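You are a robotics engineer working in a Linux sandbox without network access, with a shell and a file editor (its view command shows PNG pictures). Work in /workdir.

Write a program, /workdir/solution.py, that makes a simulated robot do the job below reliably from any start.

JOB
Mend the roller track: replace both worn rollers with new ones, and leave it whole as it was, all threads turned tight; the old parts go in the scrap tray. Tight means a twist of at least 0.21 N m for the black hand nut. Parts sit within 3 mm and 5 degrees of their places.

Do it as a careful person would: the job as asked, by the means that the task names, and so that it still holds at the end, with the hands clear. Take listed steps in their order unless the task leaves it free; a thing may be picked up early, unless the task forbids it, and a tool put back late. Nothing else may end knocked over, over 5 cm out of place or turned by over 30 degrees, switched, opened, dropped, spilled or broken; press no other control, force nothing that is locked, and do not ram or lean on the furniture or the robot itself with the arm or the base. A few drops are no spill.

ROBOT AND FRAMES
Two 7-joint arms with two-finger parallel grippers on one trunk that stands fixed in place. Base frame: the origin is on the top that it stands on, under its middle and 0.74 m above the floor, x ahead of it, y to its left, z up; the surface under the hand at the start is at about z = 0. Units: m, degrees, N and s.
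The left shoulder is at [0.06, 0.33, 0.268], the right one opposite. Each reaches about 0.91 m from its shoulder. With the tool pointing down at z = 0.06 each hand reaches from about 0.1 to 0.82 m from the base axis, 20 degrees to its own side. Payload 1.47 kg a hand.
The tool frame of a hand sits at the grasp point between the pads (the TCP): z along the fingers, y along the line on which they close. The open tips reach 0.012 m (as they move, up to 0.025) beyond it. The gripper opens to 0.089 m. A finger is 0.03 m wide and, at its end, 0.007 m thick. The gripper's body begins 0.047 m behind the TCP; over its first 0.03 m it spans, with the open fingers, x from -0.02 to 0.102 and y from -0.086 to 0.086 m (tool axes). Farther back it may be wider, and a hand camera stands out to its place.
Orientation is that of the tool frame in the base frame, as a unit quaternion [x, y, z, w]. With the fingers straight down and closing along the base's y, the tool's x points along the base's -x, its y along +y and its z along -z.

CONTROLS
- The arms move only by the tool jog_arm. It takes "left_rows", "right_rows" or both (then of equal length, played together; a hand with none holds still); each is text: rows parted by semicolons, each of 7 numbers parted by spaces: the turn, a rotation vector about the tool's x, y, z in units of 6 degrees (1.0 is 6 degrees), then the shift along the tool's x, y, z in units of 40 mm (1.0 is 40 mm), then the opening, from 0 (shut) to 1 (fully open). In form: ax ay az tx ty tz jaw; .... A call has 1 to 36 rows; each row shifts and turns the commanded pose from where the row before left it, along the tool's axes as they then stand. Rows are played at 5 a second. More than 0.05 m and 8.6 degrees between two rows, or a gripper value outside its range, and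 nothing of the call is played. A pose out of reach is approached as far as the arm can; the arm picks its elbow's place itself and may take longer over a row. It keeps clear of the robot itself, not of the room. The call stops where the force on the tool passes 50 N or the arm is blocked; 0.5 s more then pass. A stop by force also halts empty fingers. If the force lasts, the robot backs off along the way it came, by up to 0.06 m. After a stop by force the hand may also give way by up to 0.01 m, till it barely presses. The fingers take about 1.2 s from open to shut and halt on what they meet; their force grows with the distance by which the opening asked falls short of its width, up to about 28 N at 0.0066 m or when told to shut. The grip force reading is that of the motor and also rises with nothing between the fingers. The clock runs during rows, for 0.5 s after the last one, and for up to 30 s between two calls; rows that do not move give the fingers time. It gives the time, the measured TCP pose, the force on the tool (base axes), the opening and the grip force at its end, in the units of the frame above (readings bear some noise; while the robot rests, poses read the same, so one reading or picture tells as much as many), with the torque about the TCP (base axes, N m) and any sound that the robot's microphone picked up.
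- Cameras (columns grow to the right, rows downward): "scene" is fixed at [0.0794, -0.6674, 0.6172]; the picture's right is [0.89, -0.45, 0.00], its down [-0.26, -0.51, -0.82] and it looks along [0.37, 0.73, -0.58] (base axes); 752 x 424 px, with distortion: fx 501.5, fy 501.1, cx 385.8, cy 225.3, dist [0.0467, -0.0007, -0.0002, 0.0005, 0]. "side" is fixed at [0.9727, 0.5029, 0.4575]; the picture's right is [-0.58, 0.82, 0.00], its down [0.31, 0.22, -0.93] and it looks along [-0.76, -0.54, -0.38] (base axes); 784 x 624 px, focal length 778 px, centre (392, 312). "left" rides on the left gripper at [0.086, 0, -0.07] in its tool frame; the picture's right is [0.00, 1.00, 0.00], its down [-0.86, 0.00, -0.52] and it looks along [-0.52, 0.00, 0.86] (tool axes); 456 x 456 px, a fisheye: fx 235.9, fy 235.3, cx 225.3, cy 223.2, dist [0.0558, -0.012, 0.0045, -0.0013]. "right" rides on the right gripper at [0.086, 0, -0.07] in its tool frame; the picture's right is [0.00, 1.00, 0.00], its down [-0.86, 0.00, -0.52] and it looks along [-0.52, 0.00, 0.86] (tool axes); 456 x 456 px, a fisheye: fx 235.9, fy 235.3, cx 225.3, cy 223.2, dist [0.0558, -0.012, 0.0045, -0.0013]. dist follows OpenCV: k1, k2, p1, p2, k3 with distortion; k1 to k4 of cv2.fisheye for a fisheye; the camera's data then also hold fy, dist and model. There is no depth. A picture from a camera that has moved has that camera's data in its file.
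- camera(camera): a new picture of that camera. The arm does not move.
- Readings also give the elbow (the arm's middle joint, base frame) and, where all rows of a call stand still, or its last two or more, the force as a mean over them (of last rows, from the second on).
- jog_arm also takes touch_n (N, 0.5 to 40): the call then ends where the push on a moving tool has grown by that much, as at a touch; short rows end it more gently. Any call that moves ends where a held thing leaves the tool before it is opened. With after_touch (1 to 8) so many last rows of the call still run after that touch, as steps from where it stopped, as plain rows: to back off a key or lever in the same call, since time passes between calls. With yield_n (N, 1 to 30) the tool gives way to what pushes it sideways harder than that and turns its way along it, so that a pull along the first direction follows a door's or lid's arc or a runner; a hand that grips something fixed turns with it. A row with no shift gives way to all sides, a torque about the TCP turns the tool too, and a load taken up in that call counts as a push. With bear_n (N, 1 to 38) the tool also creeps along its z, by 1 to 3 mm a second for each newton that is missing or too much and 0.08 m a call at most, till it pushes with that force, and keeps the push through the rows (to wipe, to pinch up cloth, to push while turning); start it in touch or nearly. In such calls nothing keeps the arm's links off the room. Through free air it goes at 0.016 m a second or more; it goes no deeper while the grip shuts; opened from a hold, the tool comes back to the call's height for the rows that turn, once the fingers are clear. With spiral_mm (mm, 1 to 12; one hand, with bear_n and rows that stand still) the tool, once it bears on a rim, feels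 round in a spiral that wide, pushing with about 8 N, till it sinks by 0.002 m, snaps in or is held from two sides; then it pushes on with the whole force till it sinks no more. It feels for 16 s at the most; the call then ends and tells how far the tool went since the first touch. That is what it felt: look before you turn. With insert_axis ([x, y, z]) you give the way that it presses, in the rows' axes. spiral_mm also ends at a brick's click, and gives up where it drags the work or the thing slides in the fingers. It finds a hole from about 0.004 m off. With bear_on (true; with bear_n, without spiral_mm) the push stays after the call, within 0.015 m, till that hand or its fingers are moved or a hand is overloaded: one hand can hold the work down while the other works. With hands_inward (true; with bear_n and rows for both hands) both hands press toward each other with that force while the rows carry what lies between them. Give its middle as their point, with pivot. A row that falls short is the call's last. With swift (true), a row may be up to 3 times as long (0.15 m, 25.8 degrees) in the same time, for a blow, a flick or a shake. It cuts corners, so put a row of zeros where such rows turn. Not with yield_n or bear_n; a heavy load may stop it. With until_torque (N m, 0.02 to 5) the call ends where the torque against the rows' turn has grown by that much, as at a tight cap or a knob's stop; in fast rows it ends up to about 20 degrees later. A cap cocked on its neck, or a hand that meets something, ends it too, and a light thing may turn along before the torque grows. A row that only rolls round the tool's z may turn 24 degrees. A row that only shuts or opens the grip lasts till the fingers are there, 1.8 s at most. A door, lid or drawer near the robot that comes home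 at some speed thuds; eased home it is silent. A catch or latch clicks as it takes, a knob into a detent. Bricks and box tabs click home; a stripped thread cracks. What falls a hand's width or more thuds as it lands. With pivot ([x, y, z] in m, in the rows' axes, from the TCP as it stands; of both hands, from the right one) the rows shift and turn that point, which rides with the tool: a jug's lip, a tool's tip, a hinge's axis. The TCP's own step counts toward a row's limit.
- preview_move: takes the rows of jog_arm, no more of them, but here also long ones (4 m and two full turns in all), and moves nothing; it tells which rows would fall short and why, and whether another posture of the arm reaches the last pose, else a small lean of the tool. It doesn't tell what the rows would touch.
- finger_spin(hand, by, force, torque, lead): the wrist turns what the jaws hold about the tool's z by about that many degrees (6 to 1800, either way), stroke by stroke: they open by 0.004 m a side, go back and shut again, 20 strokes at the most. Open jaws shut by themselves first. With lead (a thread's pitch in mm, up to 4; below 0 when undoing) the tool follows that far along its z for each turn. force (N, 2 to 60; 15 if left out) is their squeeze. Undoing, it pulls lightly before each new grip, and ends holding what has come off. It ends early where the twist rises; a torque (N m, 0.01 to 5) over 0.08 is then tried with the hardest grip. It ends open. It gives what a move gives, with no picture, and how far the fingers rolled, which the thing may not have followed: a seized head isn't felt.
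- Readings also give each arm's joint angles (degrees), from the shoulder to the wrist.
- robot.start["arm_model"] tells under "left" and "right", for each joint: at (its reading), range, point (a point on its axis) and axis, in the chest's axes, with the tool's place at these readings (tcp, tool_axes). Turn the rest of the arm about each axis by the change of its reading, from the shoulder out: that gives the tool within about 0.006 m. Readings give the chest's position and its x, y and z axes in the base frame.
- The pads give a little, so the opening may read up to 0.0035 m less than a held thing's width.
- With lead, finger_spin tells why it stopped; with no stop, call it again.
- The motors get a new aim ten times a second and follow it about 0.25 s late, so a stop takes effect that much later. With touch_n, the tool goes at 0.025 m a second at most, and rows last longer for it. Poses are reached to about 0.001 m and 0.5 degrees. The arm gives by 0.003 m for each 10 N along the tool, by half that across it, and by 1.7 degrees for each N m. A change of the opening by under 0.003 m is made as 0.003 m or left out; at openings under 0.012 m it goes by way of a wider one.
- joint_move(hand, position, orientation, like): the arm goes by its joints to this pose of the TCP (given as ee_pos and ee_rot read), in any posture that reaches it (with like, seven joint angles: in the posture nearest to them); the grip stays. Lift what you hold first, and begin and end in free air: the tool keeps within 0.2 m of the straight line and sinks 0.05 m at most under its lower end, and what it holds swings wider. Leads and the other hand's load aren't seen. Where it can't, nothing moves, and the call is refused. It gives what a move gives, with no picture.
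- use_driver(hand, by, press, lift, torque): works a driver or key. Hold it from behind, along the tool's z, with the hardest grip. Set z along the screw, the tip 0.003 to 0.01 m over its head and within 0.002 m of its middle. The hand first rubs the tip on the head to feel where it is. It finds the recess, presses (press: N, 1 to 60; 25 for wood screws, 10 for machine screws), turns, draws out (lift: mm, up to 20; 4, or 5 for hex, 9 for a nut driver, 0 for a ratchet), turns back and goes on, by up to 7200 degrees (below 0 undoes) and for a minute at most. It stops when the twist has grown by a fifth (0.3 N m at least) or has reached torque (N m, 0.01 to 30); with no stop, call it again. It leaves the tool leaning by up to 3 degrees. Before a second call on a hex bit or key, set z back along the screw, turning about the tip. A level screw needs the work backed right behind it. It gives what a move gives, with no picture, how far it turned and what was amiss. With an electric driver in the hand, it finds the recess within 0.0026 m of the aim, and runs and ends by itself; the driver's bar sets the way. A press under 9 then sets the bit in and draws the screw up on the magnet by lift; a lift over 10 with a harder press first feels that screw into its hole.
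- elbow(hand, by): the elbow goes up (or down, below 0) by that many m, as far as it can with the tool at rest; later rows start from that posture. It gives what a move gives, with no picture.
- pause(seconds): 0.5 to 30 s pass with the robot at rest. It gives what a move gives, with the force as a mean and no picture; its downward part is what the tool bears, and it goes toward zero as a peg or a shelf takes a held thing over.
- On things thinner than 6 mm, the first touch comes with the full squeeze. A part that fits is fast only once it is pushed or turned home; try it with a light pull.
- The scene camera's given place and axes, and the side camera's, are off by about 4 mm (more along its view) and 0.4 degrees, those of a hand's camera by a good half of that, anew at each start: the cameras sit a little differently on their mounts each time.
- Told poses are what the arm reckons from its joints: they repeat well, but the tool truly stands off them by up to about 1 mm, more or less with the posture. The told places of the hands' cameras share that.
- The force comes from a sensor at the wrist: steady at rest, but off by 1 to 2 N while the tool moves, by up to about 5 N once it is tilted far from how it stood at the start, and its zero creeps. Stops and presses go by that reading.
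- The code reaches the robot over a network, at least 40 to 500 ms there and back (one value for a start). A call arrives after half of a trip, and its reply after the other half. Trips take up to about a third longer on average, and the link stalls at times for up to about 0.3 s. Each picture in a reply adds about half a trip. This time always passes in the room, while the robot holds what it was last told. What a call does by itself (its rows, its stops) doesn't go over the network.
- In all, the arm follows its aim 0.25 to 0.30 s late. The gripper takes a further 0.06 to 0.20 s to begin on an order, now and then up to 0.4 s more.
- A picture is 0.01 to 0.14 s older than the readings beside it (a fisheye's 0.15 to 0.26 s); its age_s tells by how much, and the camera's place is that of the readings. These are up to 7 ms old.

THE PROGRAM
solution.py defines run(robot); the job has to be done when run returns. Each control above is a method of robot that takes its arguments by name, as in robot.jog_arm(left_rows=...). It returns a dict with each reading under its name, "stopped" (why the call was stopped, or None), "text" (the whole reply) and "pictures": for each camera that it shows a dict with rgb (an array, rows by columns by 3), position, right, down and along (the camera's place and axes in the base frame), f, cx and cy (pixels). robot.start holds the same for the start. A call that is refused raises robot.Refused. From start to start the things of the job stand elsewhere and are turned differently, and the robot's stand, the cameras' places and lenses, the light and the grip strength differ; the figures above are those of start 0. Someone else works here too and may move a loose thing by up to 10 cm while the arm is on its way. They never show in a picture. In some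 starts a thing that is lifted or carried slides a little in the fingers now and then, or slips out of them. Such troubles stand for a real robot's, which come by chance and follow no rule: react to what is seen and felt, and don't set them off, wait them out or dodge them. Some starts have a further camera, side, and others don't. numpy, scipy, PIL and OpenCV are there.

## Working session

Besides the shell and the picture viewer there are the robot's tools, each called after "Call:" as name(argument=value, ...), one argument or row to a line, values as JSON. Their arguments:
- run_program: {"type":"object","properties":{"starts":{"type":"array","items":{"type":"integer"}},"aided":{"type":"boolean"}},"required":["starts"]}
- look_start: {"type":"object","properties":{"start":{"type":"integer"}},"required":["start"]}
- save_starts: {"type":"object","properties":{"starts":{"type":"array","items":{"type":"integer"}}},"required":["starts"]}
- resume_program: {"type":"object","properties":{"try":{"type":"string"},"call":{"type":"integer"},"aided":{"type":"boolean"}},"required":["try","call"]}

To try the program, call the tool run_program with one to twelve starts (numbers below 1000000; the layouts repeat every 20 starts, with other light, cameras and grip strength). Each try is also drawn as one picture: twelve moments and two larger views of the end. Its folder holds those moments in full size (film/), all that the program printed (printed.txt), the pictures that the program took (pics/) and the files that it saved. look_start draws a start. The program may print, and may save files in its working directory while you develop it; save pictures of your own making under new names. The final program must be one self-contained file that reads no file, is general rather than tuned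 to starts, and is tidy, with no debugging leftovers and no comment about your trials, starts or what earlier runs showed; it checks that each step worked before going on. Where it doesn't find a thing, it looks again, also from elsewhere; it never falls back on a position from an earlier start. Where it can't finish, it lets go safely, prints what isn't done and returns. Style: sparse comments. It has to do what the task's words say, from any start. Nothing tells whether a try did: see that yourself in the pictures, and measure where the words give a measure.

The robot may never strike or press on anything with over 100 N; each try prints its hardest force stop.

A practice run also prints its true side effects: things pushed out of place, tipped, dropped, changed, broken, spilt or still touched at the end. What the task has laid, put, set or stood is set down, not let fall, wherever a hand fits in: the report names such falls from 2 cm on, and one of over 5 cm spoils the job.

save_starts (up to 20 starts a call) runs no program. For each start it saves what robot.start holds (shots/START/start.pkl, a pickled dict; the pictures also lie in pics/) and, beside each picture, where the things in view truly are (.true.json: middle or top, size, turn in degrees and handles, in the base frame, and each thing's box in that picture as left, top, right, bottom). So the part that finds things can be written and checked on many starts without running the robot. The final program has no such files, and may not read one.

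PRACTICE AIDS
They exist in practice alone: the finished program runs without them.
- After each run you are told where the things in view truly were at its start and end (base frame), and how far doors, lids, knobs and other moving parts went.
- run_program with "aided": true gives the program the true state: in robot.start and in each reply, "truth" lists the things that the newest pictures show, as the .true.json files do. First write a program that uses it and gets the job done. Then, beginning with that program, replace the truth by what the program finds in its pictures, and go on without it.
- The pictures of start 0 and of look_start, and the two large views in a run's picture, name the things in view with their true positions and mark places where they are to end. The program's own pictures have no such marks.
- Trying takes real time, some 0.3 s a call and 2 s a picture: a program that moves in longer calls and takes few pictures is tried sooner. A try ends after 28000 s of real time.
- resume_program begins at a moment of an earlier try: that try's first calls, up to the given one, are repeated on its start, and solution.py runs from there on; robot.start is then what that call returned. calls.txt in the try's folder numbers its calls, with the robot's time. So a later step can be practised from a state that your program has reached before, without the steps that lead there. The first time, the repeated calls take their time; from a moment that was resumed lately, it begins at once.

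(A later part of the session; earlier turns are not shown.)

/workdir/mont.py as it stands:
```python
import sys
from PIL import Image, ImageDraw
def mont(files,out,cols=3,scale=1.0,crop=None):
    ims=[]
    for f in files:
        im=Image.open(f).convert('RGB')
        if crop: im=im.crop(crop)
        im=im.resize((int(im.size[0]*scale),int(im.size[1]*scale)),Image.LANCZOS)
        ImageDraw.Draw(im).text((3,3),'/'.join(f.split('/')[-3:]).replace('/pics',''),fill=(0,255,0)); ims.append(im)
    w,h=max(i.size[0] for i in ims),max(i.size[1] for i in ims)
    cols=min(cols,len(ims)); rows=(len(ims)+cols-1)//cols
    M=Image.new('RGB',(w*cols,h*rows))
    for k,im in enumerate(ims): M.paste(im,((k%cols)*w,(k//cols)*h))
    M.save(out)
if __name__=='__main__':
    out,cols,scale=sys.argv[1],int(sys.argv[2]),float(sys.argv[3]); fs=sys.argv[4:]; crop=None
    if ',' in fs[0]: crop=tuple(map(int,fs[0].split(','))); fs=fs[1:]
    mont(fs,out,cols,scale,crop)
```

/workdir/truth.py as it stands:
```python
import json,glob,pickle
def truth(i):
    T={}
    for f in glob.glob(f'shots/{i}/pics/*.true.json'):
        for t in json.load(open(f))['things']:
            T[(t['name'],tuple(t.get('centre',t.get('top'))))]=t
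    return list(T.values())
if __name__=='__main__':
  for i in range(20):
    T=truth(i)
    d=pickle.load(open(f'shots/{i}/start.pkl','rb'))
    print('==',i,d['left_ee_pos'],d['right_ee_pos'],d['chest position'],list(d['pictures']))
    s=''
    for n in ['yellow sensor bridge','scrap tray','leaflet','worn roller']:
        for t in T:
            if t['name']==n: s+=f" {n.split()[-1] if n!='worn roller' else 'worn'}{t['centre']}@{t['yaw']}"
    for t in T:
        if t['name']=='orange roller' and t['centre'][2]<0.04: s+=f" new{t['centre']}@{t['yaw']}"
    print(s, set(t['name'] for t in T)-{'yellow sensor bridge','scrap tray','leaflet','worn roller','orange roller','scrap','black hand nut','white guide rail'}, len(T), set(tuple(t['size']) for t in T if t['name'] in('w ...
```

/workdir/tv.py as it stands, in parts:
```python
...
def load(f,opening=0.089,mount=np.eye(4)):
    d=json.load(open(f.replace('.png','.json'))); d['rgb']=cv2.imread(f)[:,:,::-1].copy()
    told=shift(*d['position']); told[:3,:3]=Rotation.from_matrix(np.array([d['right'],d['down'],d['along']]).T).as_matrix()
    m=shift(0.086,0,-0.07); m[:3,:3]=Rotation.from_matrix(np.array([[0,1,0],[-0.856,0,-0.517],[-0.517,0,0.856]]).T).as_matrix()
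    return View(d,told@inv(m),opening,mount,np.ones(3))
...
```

View /workdir/start0/pics/000_scene.png

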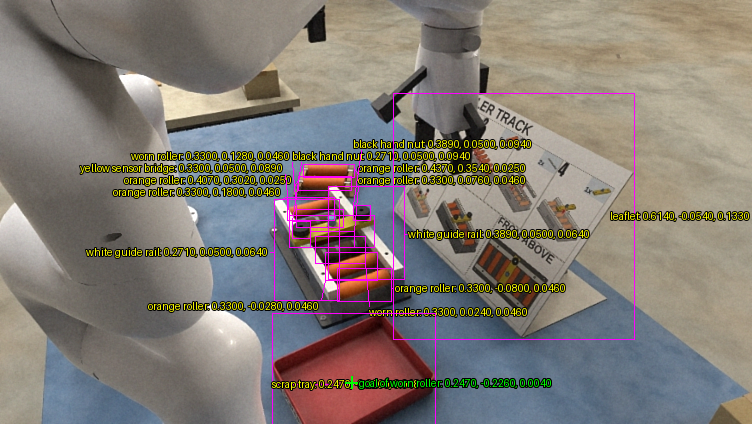

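```bash
cd /workdir && R=runs/005_start4/pics; python3 mont.py my/b.png 3 1.2 $R/076_left.png $R/081_left.png $R/096_left.png $R/087_left.png runs/003_start4/pics/041_left.png $R/121_left.png; ls $R | grep png | tr '\n' ' '; cat runs/005_start4/log.txt | cut -c1-230 | tail -60
```

```text
042_left.png 052_left.png 062_left.png 071_left.png 074_left.png 076_left.png 079_left.png 081_left.png 087_left.png 089_left.png 092_left.png 094_left.png 096_left.png 102_left.png 104_left.png 106_left.png 108_left.png 111_left.png 117_left.png 119_left.png 121_left.png 124_left.png 126_left.png 127_side.png 128_scene.png [227.2] l go [180. 170.  40.] -> [180.6 170.   41.1] [ 0.1 -0.3 45.2] F[-0.1, -0.2, -0.1] M[0.05, -0.01, 0.0] w0.0319 g27.6 q[100 -62 -72 177 -70  63 -38] 
[229.4] l go [180. 170.  18.] -> [180.7 170.2  30.4] [ 0.1 -0.3 45.2] F[-0.1, -0.2, 0.3] M[0.02, 0.0, 0.01] w0.0319 g27.9 q[102 -59 -75 177 -73  60 -37] stopped in row 7 (left hand): the force on the tool changed by as much
[230.9] l grip 0.05 -> [180.7 170.2  30.3] [ 0.1 -0.3 45.2] F[-0.1, 0.0, 0.2] M[0.01, -0.01, 0.01] w0.0501 g0.1 q[102 -59 -75 177 -73  60 -37] 
[232.5] l go [180. 170. 170.] -> [180.  170.6 170.5] [-0.1  0.1 44.7] F[0.2, -0.2, 0.1] M[0.05, 0.02, -0.01] w0.0501 g0.0 q[102 -77 -41 166 -40  87 -43] 
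   TRUE [([0.181, 0.17, 0.009], 91.0, 0), ([0.489, 0.05, 0.094], -90.0, 0)]
[235.5] l go [489.  50. 160.] -> [489.4  49.5 159.8] [ 0.3  0.2 44.7] F[-0.3, -0.4, -0.1] M[0.06, -0.04, 0.0] w0.0501 g0.0 q[146 -54 -92 109 -56  78 -65] 
[236.8] l go [489.   50.  113.5] -> [488.2  50.2 113.5] [ 0.1  0.1 45.1] F[-0.1, -0.2, 0.0] M[0.05, -0.01, 0.0] w0.0501 g0.2 q[147 -56 -97 112 -60  73 -63] 
[238.4] l grip 0 -> [488.9  49.9 113.8] [ 0.   0.1 45.2] F[0.2, 1.5, 0.4] M[0.02, -0.05, 0.0] w0.0319 g27.9 q[147 -56 -97 112 -60  73 -63] 
[306.3] l spin {'by': -1800, 'lead': -1.25, 'force': 15, 'torque': 0.6} -> [489.3  49.7 117.7] [ -0.   -0.2 -74.9] F[0.0, -0.5, -0.2] M[0.08, 0.0, 0.0] w0.0479 g0.2 q[ 160  -28 -121  115  -30   54  159] 
      ['fingers rolled: -960.0', 'strokes: 6']
[368.9] l spin {'by': -1800, 'lead': -1.25, 'force': 15, 'torque': 0.6} -> [489.   49.8 121.2] [  0.4  -0.1 -75. ] F[0.1, -0.3, -0.2] M[0.07, 0.02, 0.01] w0.0479 g0.1 q[ 159  -28 -121  115  -30   54  159] 
      ['fingers rolled: -720.0', 'strokes: 5']
[415.6] l spin {'by': -1800, 'lead': -1.25, 'force': 15, 'torque': 0.6} -> [489.3  49.8 127.7] [ -0.1   0.3 -74.7] F[0.1, 0.0, -0.3] M[0.01, 0.02, 0.0] w0.0319 g27.5 q[ 159  -28 -120  114  -29   55  159] it has come off its thread
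      ['fingers rolled: -540.0', 'strokes: 4']
   TRUE [([0.181, 0.17, 0.009], 91.0, 0), ([0.489, 0.049, 0.106], -31.0, 1)]
[417.2] l go [489.3  49.8 170. ] -> [488.2  50.4 170. ] [ -0.    0.4 -74.8] F[0.2, 0.0, -0.1] M[0.01, 0.03, 0.01] w0.0319 g27.6 q[ 156  -24 -116  112  -25   60  156] 
[422.4] l go [489.3  49.8 170. ] -> [488.9  49.9 170.3] [ -0.3   0.  135.3] F[0.1, -0.1, 0.0] M[0.02, 0.02, 0.01] w0.0319 g28.3 q[145 -48 -94 109 -50  74  22] 
[425.9] l go [489.3  49.8 170. ] -> [489.   50.1 170. ] [ 0.   0.1 45.2] F[-0.3, -0.1, -0.3] M[0.04, -0.03, 0.01] w0.0319 g27.4 q[146 -62 -86 108 -62  85 -62] 
[428.9] l go [170. 250. 170.] -> [169.9 250.  170.9] [ 0.2  0.2 45.3] F[0.2, -0.2, -0.1] M[0.04, 0.03, 0.01] w0.0319 g27.6 q[ 86 -99 -34 172 -35 106 -53] 
[430.4] l go [170. 250.  40.] -> [170.6 249.3 103.4] [ 0.   0.1 45.2] F[0.0, -0.1, -0.2] M[0.03, 0.0, 0.01] w0.0319 g27.6 q[  84 -116  -57  181  -56  115  -50] 
[432.0] l go [170. 250.  18.] -> [171.8 248.6  99. ] [ 0.6 -0.  45.2] F[0.1, 0.0, -0.1] M[0.02, 0.02, 0.01] w0.0319 g28.1 q[  84 -116  -59  181  -58  116  -50] 
[433.4] l grip 0.05 -> [171.8 248.6  99. ] [ 0.6 -0.  45.2] F[0.2, -0.1, 0.1] M[0.04, 0.04, 0.01] w0.0501 g0.0 q[  84 -116  -59  181  -58  116  -50] 
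[434.9] l go [170. 250. 170.] -> [172.2 247.8 180.7] [ 0.5 -0.1 45.2] F[0.2, -0.1, -0.1] M[0.02, 0.04, 0.01] w0.0501 g0.1 q[  95 -101  -35  169  -37  110  -46] 
   TRUE [([0.181, 0.17, 0.009], 91.0, 0), ([0.304, 0.221, 0.009], 15.0, 180)]
[437.9] l go [460.  50. 130.] -> [462.3  48.4 135. ] [0.5 0.3 0. ] F[0.3, -0.2, -0.1] M[0.03, 0.03, 0.01] w0.0501 g0.1 q[147 -81 -79 113 -77  97 -98] 
[439.3] l go [430.  50. 130.] -> [431.3  49.2 134.6] [0.3 0.1 0.1] F[0.1, -0.3, 0.3] M[0.07, 0.03, 0.02] w0.0501 g0.1 q[144 -81 -78 119 -76  96 -94] 
[440.8] l go [430.   50.   98.5] -> [430.1  49.  102.5] [0.3 0.2 0.1] F[0.1, 0.0, -0.1] M[0.01, 0.02, 0.01] w0.0501 g0.1 q[144 -83 -81 121 -79  94 -94] 
[443.0] l grip 0 -> [430.2  49.3 102.3] [0.3 0.2 0.1] F[0.1, 0.3, 0.4] M[0.03, 0.02, 0.0] w0.0319 g27.4 q[144 -83 -81 121 -79  94 -94] 
[445.9] l go [430.  50. 130.] -> [430.8  49.5 132.9] [0.3 0.2 0.1] F[0.2, -0.3, -1.5] M[0.06, 0.03, 0.01] w0.0319 g27.9 q[144 -81 -78 119 -76  96 -94] 
[448.7] l go [170.  40. 170.] -> [170.5  39.4 173.3] [0.1 0.3 0. ] F[0.4, -0.1, -1.6] M[0.03, 0.06, 0.01] w0.0319 g28.1 q[150 -77 -62 146 -59  94 -59] 
[450.4] l go [170.   40.   37.5] -> [170.3  39.6  39.4] [0.1 0.3 0.1] F[0.7, -0.1, -1.2] M[0.02, 0.1, 0.01] w0.0319 g28.0 q[150 -79 -87 154 -82  82 -57] 
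[452.7] l go [170.   40.   15.5] -> [170.   39.6  29.9] [0.1 0.3 0. ] F[0.2, -0.1, -1.6] M[0.03, 0.04, 0.01] w0.0319 g28.2 q[150 -79 -89 154 -84  80 -57] stopped in row 8 (left hand): the force on the tool changed by as much
[454.1] l grip 0.05 -> [170.1  39.5  29.5] [0.1 0.2 0.1] F[0.4, -0.1, 0.1] M[0.02, 0.07, 0.01] w0.0496 g0.1 q[150 -79 -89 154 -84  80 -57] 
[455.7] l go [170.  40. 170.] -> [169.1  40.4 169.3] [-0.2 -0.3  0. ] F[0.4, 0.0, 0.2] M[0.01, 0.06, 0.01] w0.0496 g0.0 q[149 -77 -62 147 -60  93 -59] 
   TRUE [([0.17, 0.039, 0.016], -90.0, 0)]
[459.7] l go [371.  50. 140.] -> [371.1  49.3 140.3] [ 0.2  0.  89.8] F[0.3, -0.3, 0.1] M[0.06, 0.05, 0.01] w0.0356 g0.0 q[138 -67 -79 130 -65  83  -1] 
[461.4] l go [371.  50.  84.] -> [371.1  49.5  83.9] [ 0.2  0.  89.7] F[0.3, -0.1, 0.2] M[0.02, 0.06, 0.01] w0.0356 g0.1 q[140 -68 -87 132 -72  78   0] 
[463.4] l grip 0 -> [371.3  49.6  84.3] [ 0.   0.  89.8] F[0.9, -0.1, 0.7] M[0.03, 0.05, 0.01] w0.0179 g27.6 q[140 -68 -87 132 -72  78   0] 
[467.1] l go [371.  50. 130.] -> [371.1  49.8 129.3] [ 0.   0.  89.8] F[0.0, -0.2, -1.2] M[0.04, 0.01, 0.01] w0.0179 g27.8 q[138 -67 -80 130 -66  82  -1] 
[468.9] l go [300.  40. 170.] -> [298.9  40.1 169.5] [-0.2 -0.  89.8] F[0.3, 0.0, -1.1] M[0.01, 0.05, 0.01] w0.0179 g27.4 q[138 -65 -70 136 -59  85   7] 
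[470.6] l go [300.  40.  41.] -> [300.   40.2  40.9] [ 0.   0.  89.8] F[0.9, 0.1, -1.3] M[0.01, 0.13, 0.01] w0.0179 g27.6 q[142 -67 -92 142 -77  72  11] 
[473.0] l go [300.  40.  19.] -> [300.8  39.3  29.1] [ 0.   0.  89.8] F[0.2, 0.0, 0.4] M[0.07, 0.06, 0.01] w0.0179 g27.8 q[143 -68 -94 141 -78  70  12] stopped in row 8 (left hand): the force on the tool changed by as much
[474.4] l grip 0.036 -> [300.4  40.1  29.2] [ 0.   0.  89.8] F[0.1, -0.1, 0.3] M[0.02, 0.02, 0.0] w0.0356 g0.0 q[143 -68 -94 142 -78  70  12] 
[476.1] l go [300.  40. 170.] -> [299.2  40.7 170.3] [-0.3  0.3 90.2] F[0.5, 0.0, 0.3] M[0.01, 0.08, 0.01] w0.0356 g0.1 q[137 -64 -70 136 -59  84   7] 
   TRUE [([0.3, 0.04, 0.009], -90.0, 0), ([0.489, 0.05, 0.064], -90.0, 0)]
[478.4] l go [489.  50. 140.] -> [489.2  50.9 139.2] [ 0.1 -0.2 90.2] F[0.0, 0.6, -0.1] M[-0.03, -0.01, 0.01] w0.0356 g0.2 q[146 -67 -87 109 -67  85 -15] 
[480.1] l go [489.  50.  84.] -> [488.3  50.8  83.6] [-0.  -0.3 90.2] F[0.2, -0.2, 0.3] M[0.03, 0.04, 0.01] w0.0356 g0.0 q[147 -69 -93 112 -72  80 -14] 
[482.1] l grip 0 -> [488.4  50.9  83.9] [-0.2 -0.3 90.2] F[1.2, -0.1, 0.3] M[0.02, 0.01, -0.01] w0.0179 g27.8 q[147 -69 -93 112 -72  80 -14] 
[485.9] l go [489.  50. 130.] -> [488.4  50.9 129.5] [-0.  -0.3 90.2] F[0.1, 0.0, -1.1] M[0.01, 0.03, 0.01] w0.0179 g27.9 q[146 -67 -88 110 -68  84 -15] 
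[488.5] l go [250.  40. 170.] -> [250.2  40.7 169.5] [ 0.   0.  90.2] F[0.4, 0.1, -0.9] M[0.01, 0.07, 0.01] w0.0179 g27.8 q[138 -64 -66 142 -56  83  13] 
[490.3] l go [250.  40.  41.] -> [249.8  40.5  40.6] [ 0.2 -0.  90.2] F[0.3, 1.3, 1.7] M[0.02, 0.02, 0.0] w0.0179 g27.8 q[143 -64 -90 148 -76  68  18] 
[491.5] l go [250.  40.  19.] -> [249.8  40.3  40.6] [ 0.2 -0.  90.2] F[0.2, -0.3, 0.4] M[0.07, 0.04, 0.01] w0.0179 g27.9 q[143 -64 -90 148 -75  68  18] stopped in row 2 (left hand): the force on the tool changed by as much
[492.9] l grip 0.036 -> [250.   40.3  40.5] [ 0.2 -0.  90.2] F[1.0, 0.0, 0.0] M[0.0, 0.06, 0.01] w0.0356 g0.0 q[143 -64 -90 147 -75  68  18] 
[494.6] l go [250.  40. 170.] -> [249.7  40.3 170.8] [-0.   0.2 89.6] F[0.4, 0.0, 0.5] M[0.0, 0.05, -0.01] w0.0356 g0.0 q[137 -64 -66 142 -56  83  12] 
   TRUE [([0.3, 0.04, 0.009], -90.0, 0), ([0.267, 0.039, 0.009], -90.0, 90)]
[498.4] l go [490.  50. 150.] -> [489.7  49.3 149.7] [ 0.1  0.2 -0.3] F[-0.4, -0.2, 0.5] M[0.05, -0.06, 0.01] w0.0888 g0.0 q[ 148  -77  -80  108  -74   95 -103] 
[500.3] l go [430. 128. 100.] -> [429.  127.5  99.4] [-0.1 -0.2  0. ] F[0.5, -0.3, 0.4] M[0.05, 0.07, 0.02] w0.0437 g0.0 q[ 128  -82  -80  131  -78   92 -100] 
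[501.8] l go [430. 128.  60.] -> [430.2 128.2  59.4] [ 0.  -0.2  0. ] F[-0.1, -0.2, 0.3] M[0.04, 0.0, 0.01] w0.0437 g0.1 q[ 128  -84  -86  132  -83   89 -100] 
[503.4] l grip 0 -> [430.1 128.3  59.4] [ 0.  -0.2  0. ] F[0.1, -0.1, 0.4] M[0.02, 0.04, 0.03] w0.0277 g27.7 q[ 128  -84  -86  132  -83   89 -100] 
[508.3] l go [430. 128. 130.] -> [429.7 127.8 129.8] [ 0.  -0.2  0. ] F[0.2, -0.2, -1.0] M[0.04, 0.04, 0.01] w0.0277 g28.0 q[ 128  -80  -76  129  -74   94 -101] 
```

View /workdir/my/b.png

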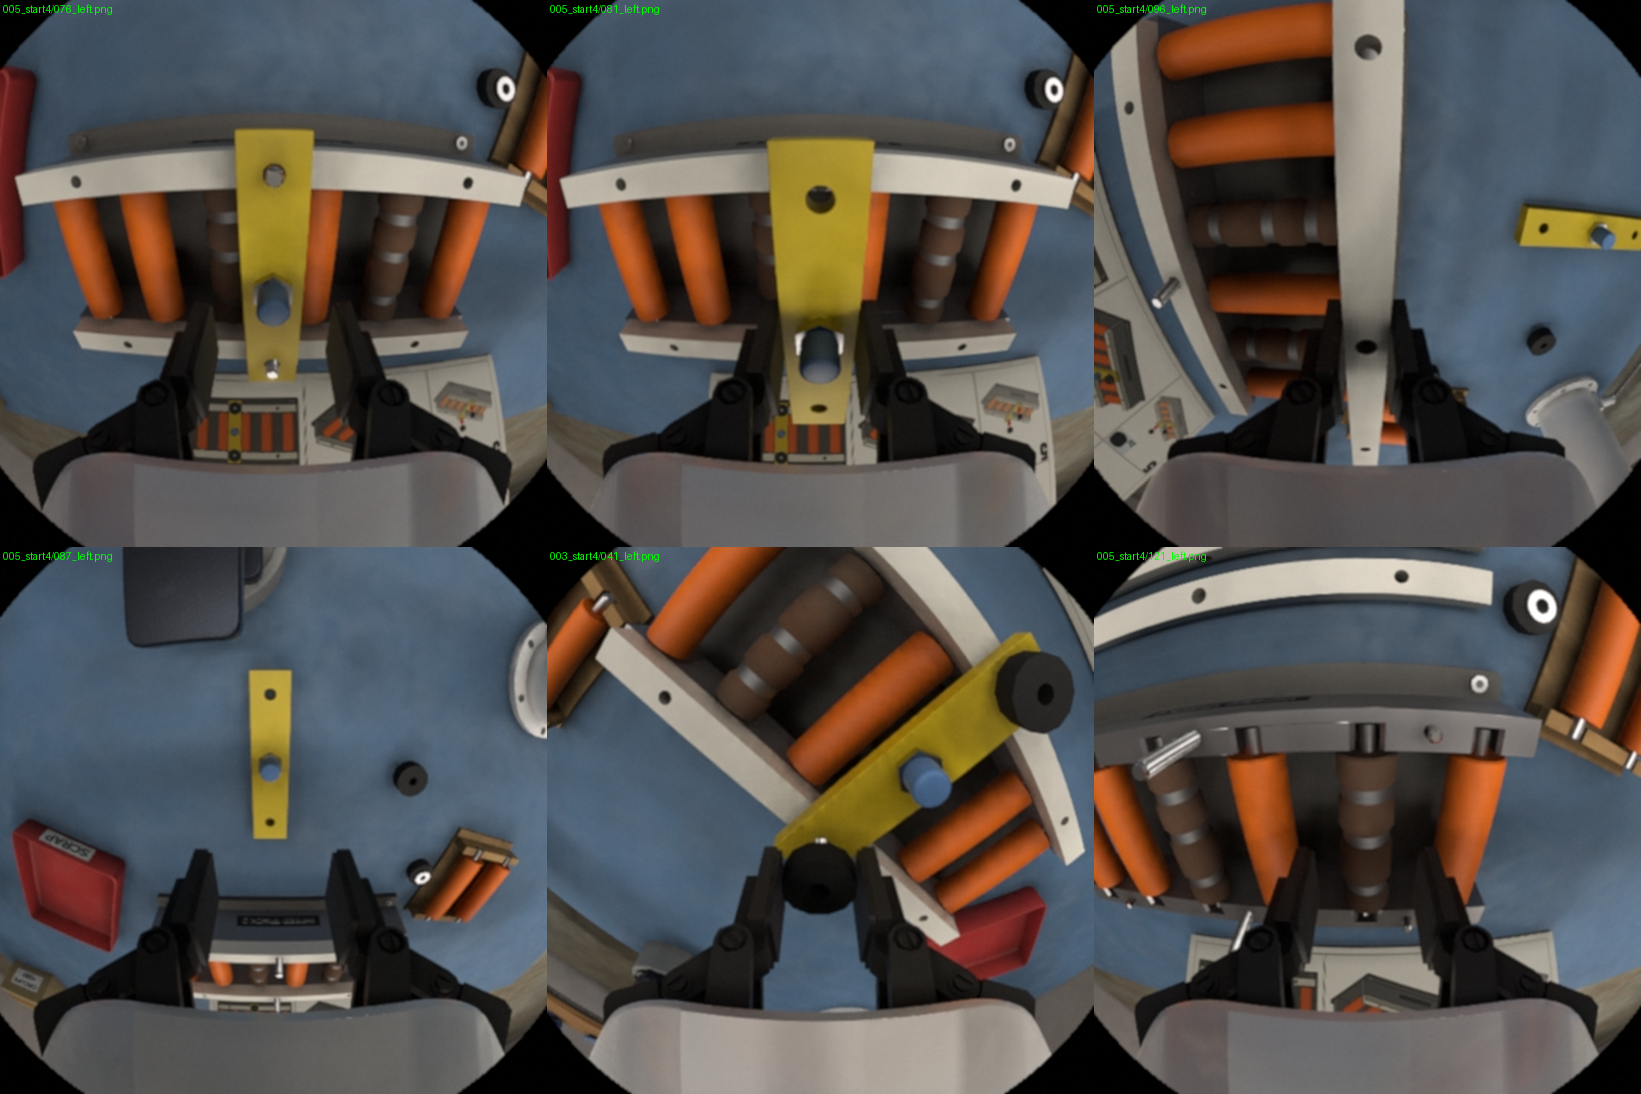

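```bash
cd /workdir && python3 -c "
import pickle,numpy as np
from truth import truth
for i in range(20):
    d=pickle.load(open(f'shots/{i}/start.pkl','rb')); T=truth(i); g=lambda n:[t for t in T if t['name']==n]
    c=g('yellow sensor bridge')[0]['centre'][:2]; L=g('leaflet')[0]; t=g('scrap tray')[0]
    n=np.mean([t['centre'] for t in g('orange roller') if t['centre'][2]<0.04],0)[:2].round(2)
    print(i,np.round(d['left_joint angles']).astype(int),np.round(d['left_ee_pos'],2),np.round(d['right_ee_pos'],2),round(d['right_joint angles'][6]),'trk',c,'leaf',L['centre'][:2],L['yaw'],'tray',t['centre'][:2],'new',n)
print(L)
"; cut -c1-200 runs/004_start12/log.txt | head -30; cat runs/004_start12/calls.txt | cut -c1-220| head -8
```

```text
0 [  84  -46  -43  115  -30  100 -134] [0.38 0.26 0.38] [ 0.45 -0.11  0.29] -151 trk [0.33, 0.05] leaf [0.614, -0.054] -88.0 tray [0.247, -0.226] new [0.42 0.33]
1 [  51  -19  -14  110   -4   89 -142] [0.37 0.12 0.39] [ 0.43 -0.17  0.29] -140 trk [0.43, 0.0] leaf [0.724, -0.085] -87.0 tray [0.38, -0.324] new [0.5  0.23]
1 1.9 s jog_arm
2 2.8 s jog_arm
3 3.8 s jog_arm
4 4.7 s jog_arm
5 5.6 s jog_arm
6 6.6 s jog_arm
7 7.5 s jog_arm
8 8.4 s jog_armTraceback (most recent call last):
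  File "<string>", line 6, in <module>
    c=g('yellow sensor bridge')[0]['centre'][:2]; L=g('leaflet')[0]; t=g('scrap tray')[0]
                                                    ~~~~~~~~~~~~^^^
IndexError: list index out of range
cut: runs/004_start12/log.txt: No such file or directory
```

```bash
cd /workdir && python3 -c "
import pickle,numpy as np
from truth import truth
for i in range(20):
    d=pickle.load(open(f'shots/{i}/start.pkl','rb')); T=truth(i); g=lambda n:[t for t in T if t['name']==n]
    c=g('yellow sensor bridge')[0]['centre'][:2]; L=(g('leaflet')+[dict(centre=[0,0],yaw=0)])[0]; t=g('scrap tray')[0]
    n=np.mean([t['centre'] for t in g('orange roller') if t['centre'][2]<0.04],0)[:2].round(2)
    print(i,np.round(d['left_joint angles']).astype(int),np.round(d['left_ee_pos'],2),round(d['right_joint angles'][6]),'trk',c,'leaf',np.round(np.array(L['centre'][:2])-c,2),L['yaw'],'tray',t['centre'][:2],'new',n)
    if i==0: print(L)
"; cut -c1-200 runs/004_start12/printed.txt | tail -14
```

```text
0 [  84  -46  -43  115  -30  100 -134] [0.38 0.26 0.38] -151 trk [0.33, 0.05] leaf [ 0.28 -0.1 ] -88.0 tray [0.247, -0.226] new [0.42 0.33]
{'name': 'leaflet', 'centre': [0.614, -0.054, 0.133], 'size': [0.42, 0.193, 0.265], 'yaw': -88.0, 'tilt': 0, 'foot_top_z': [0.0, 0.265], 'box': [-13, 200, 191, 355]}
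1 [  51  -19  -14  110   -4   89 -142] [0.37 0.12 0.39] -140 trk [0.43, 0.0] leaf [ 0.29 -0.08] -87.0 tray [0.38, -0.324] new [0.5  0.23]
2 [-30 -21  13 120   5  80 161] [0.42 0.42 0.33] -139 trk [0.43, 0.2] leaf [-0.43 -0.2 ] 0 tray [0.402, -0.097] new [0.35 0.47]
3 [  63  -30  -26  126  -13   82 -138] [0.36 0.16 0.32] -140 trk [0.38, 0.05] leaf [-0.38 -0.05] 0 tray [0.334, -0.221] new [0.42 0.31]
4 [  70  -27  -46  120  -20   80 -150] [0.44 0.25 0.31] -140 trk [0.43, 0.05] leaf [-0.43 -0.05] 0 tray [0.345, -0.236] new [0.32 0.29]
back cmd [350.2 150.  200. ] [0.  0.  0.1] got [349.8 150.1 200.6] [ 0.   -0.23  0.  ] [69.2, -28.6, -34.2, 144.0, -17.9, 61.3, -132.9]
up cmd [350. 150. 220.] [0. 0. 0.] got [350.3 149.9 219.8] [-0.11 -0.34  0.  ] [69.0, -29.9, -33.0, 141.7, -17.5, 64.8, -132.8]
back cmd [350.4 150.  200. ] [0.  0.  0.2] got [350.2 150.2 199.6] [ 0.11 -0.12  0.46] [68.9, -28.3, -34.0, 144.0, -17.7, 61.2, -132.7]
up cmd [350. 150. 220.] [0. 0. 0.] got [349.9 149.3 220.5] [ 0.11 -0.11 -0.11] [68.8, -29.6, -32.7, 141.5, -17.2, 65.1, -133.0]
back cmd [350.6 150.  200. ] [0.  0.  0.3] got [350.5 149.9 200. ] [ 0.23 -0.    0.46] [68.7, -28.0, -33.7, 143.8, -17.4, 61.3, -132.8]
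up cmd [350. 150. 220.] [0. 0. 0.] got [350.  149.7 220.5] [ 0.   -0.23 -0.11] [68.5, -29.6, -32.5, 141.6, -17.2, 64.9, -133.2]
back cmd [350.8 150.  200. ] [0.  0.  0.4] got [350.2 149.8 199.6] [ 0.11 -0.    0.34] [68.3, -28.0, -33.5, 143.9, -17.3, 61.2, -132.9]
up cmd [350. 150. 220.] [0. 0. 0.] got [349.4 149.7 220.1] [ 0.11 -0.11  0.11] [69.7, -30.0, -33.4, 141.6, -17.8, 65.1, -132.3]
back cmd [351. 150. 200.] [0.  0.  0.5] got [351.  149.6 199.9] [ 0.11 -0.12  0.46] [69.6, -28.3, -34.6, 143.8, -18.0, 61.3, -132.5]
up cmd [350. 150. 220.] [0. 0. 0.] got [349.8 150.1 219.9] [-0.   -0.23  0.46] [69.3, -29.9, -33.2, 141.7, -17.7, 65.0, -132.3]
back cmd [351.2 150.  200. ] [0.  0.  0.6] got [351.2 150.  200. ] [-0.   -0.11  0.46] [69.2, -28.3, -34.4, 143.9, -17.9, 61.2, -132.6]
up cmd [350. 150. 220.] [0. 0. 0.] got [349.3 150.  220.1] [ 0.   -0.23 -0.11] [69.1, -29.9, -33.0, 141.7, -17.6, 65.0, -132.7]
back cmd [351.4 150.  200. ] [0.  0.  0.7] got [351.3 149.4 200.4] [ 0.11 -0.12  0.92] [69.0, -28.0, -34.0, 143.7, -17.6, 61.3, -132.3]
wall 1798119408.254817 50.51746582984924Traceback (most recent call last):
  File "<string>", line 6, in <module>
    c=g('yellow sensor bridge')[0]['centre'][:2]; L=(g('leaflet')+[dict(centre=[0,0],yaw=0)])[0]; t=g('scrap tray')[0]
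                                                                                                    ~~~~~~~~~~~~~~~^^^
IndexError: list index out of range
```

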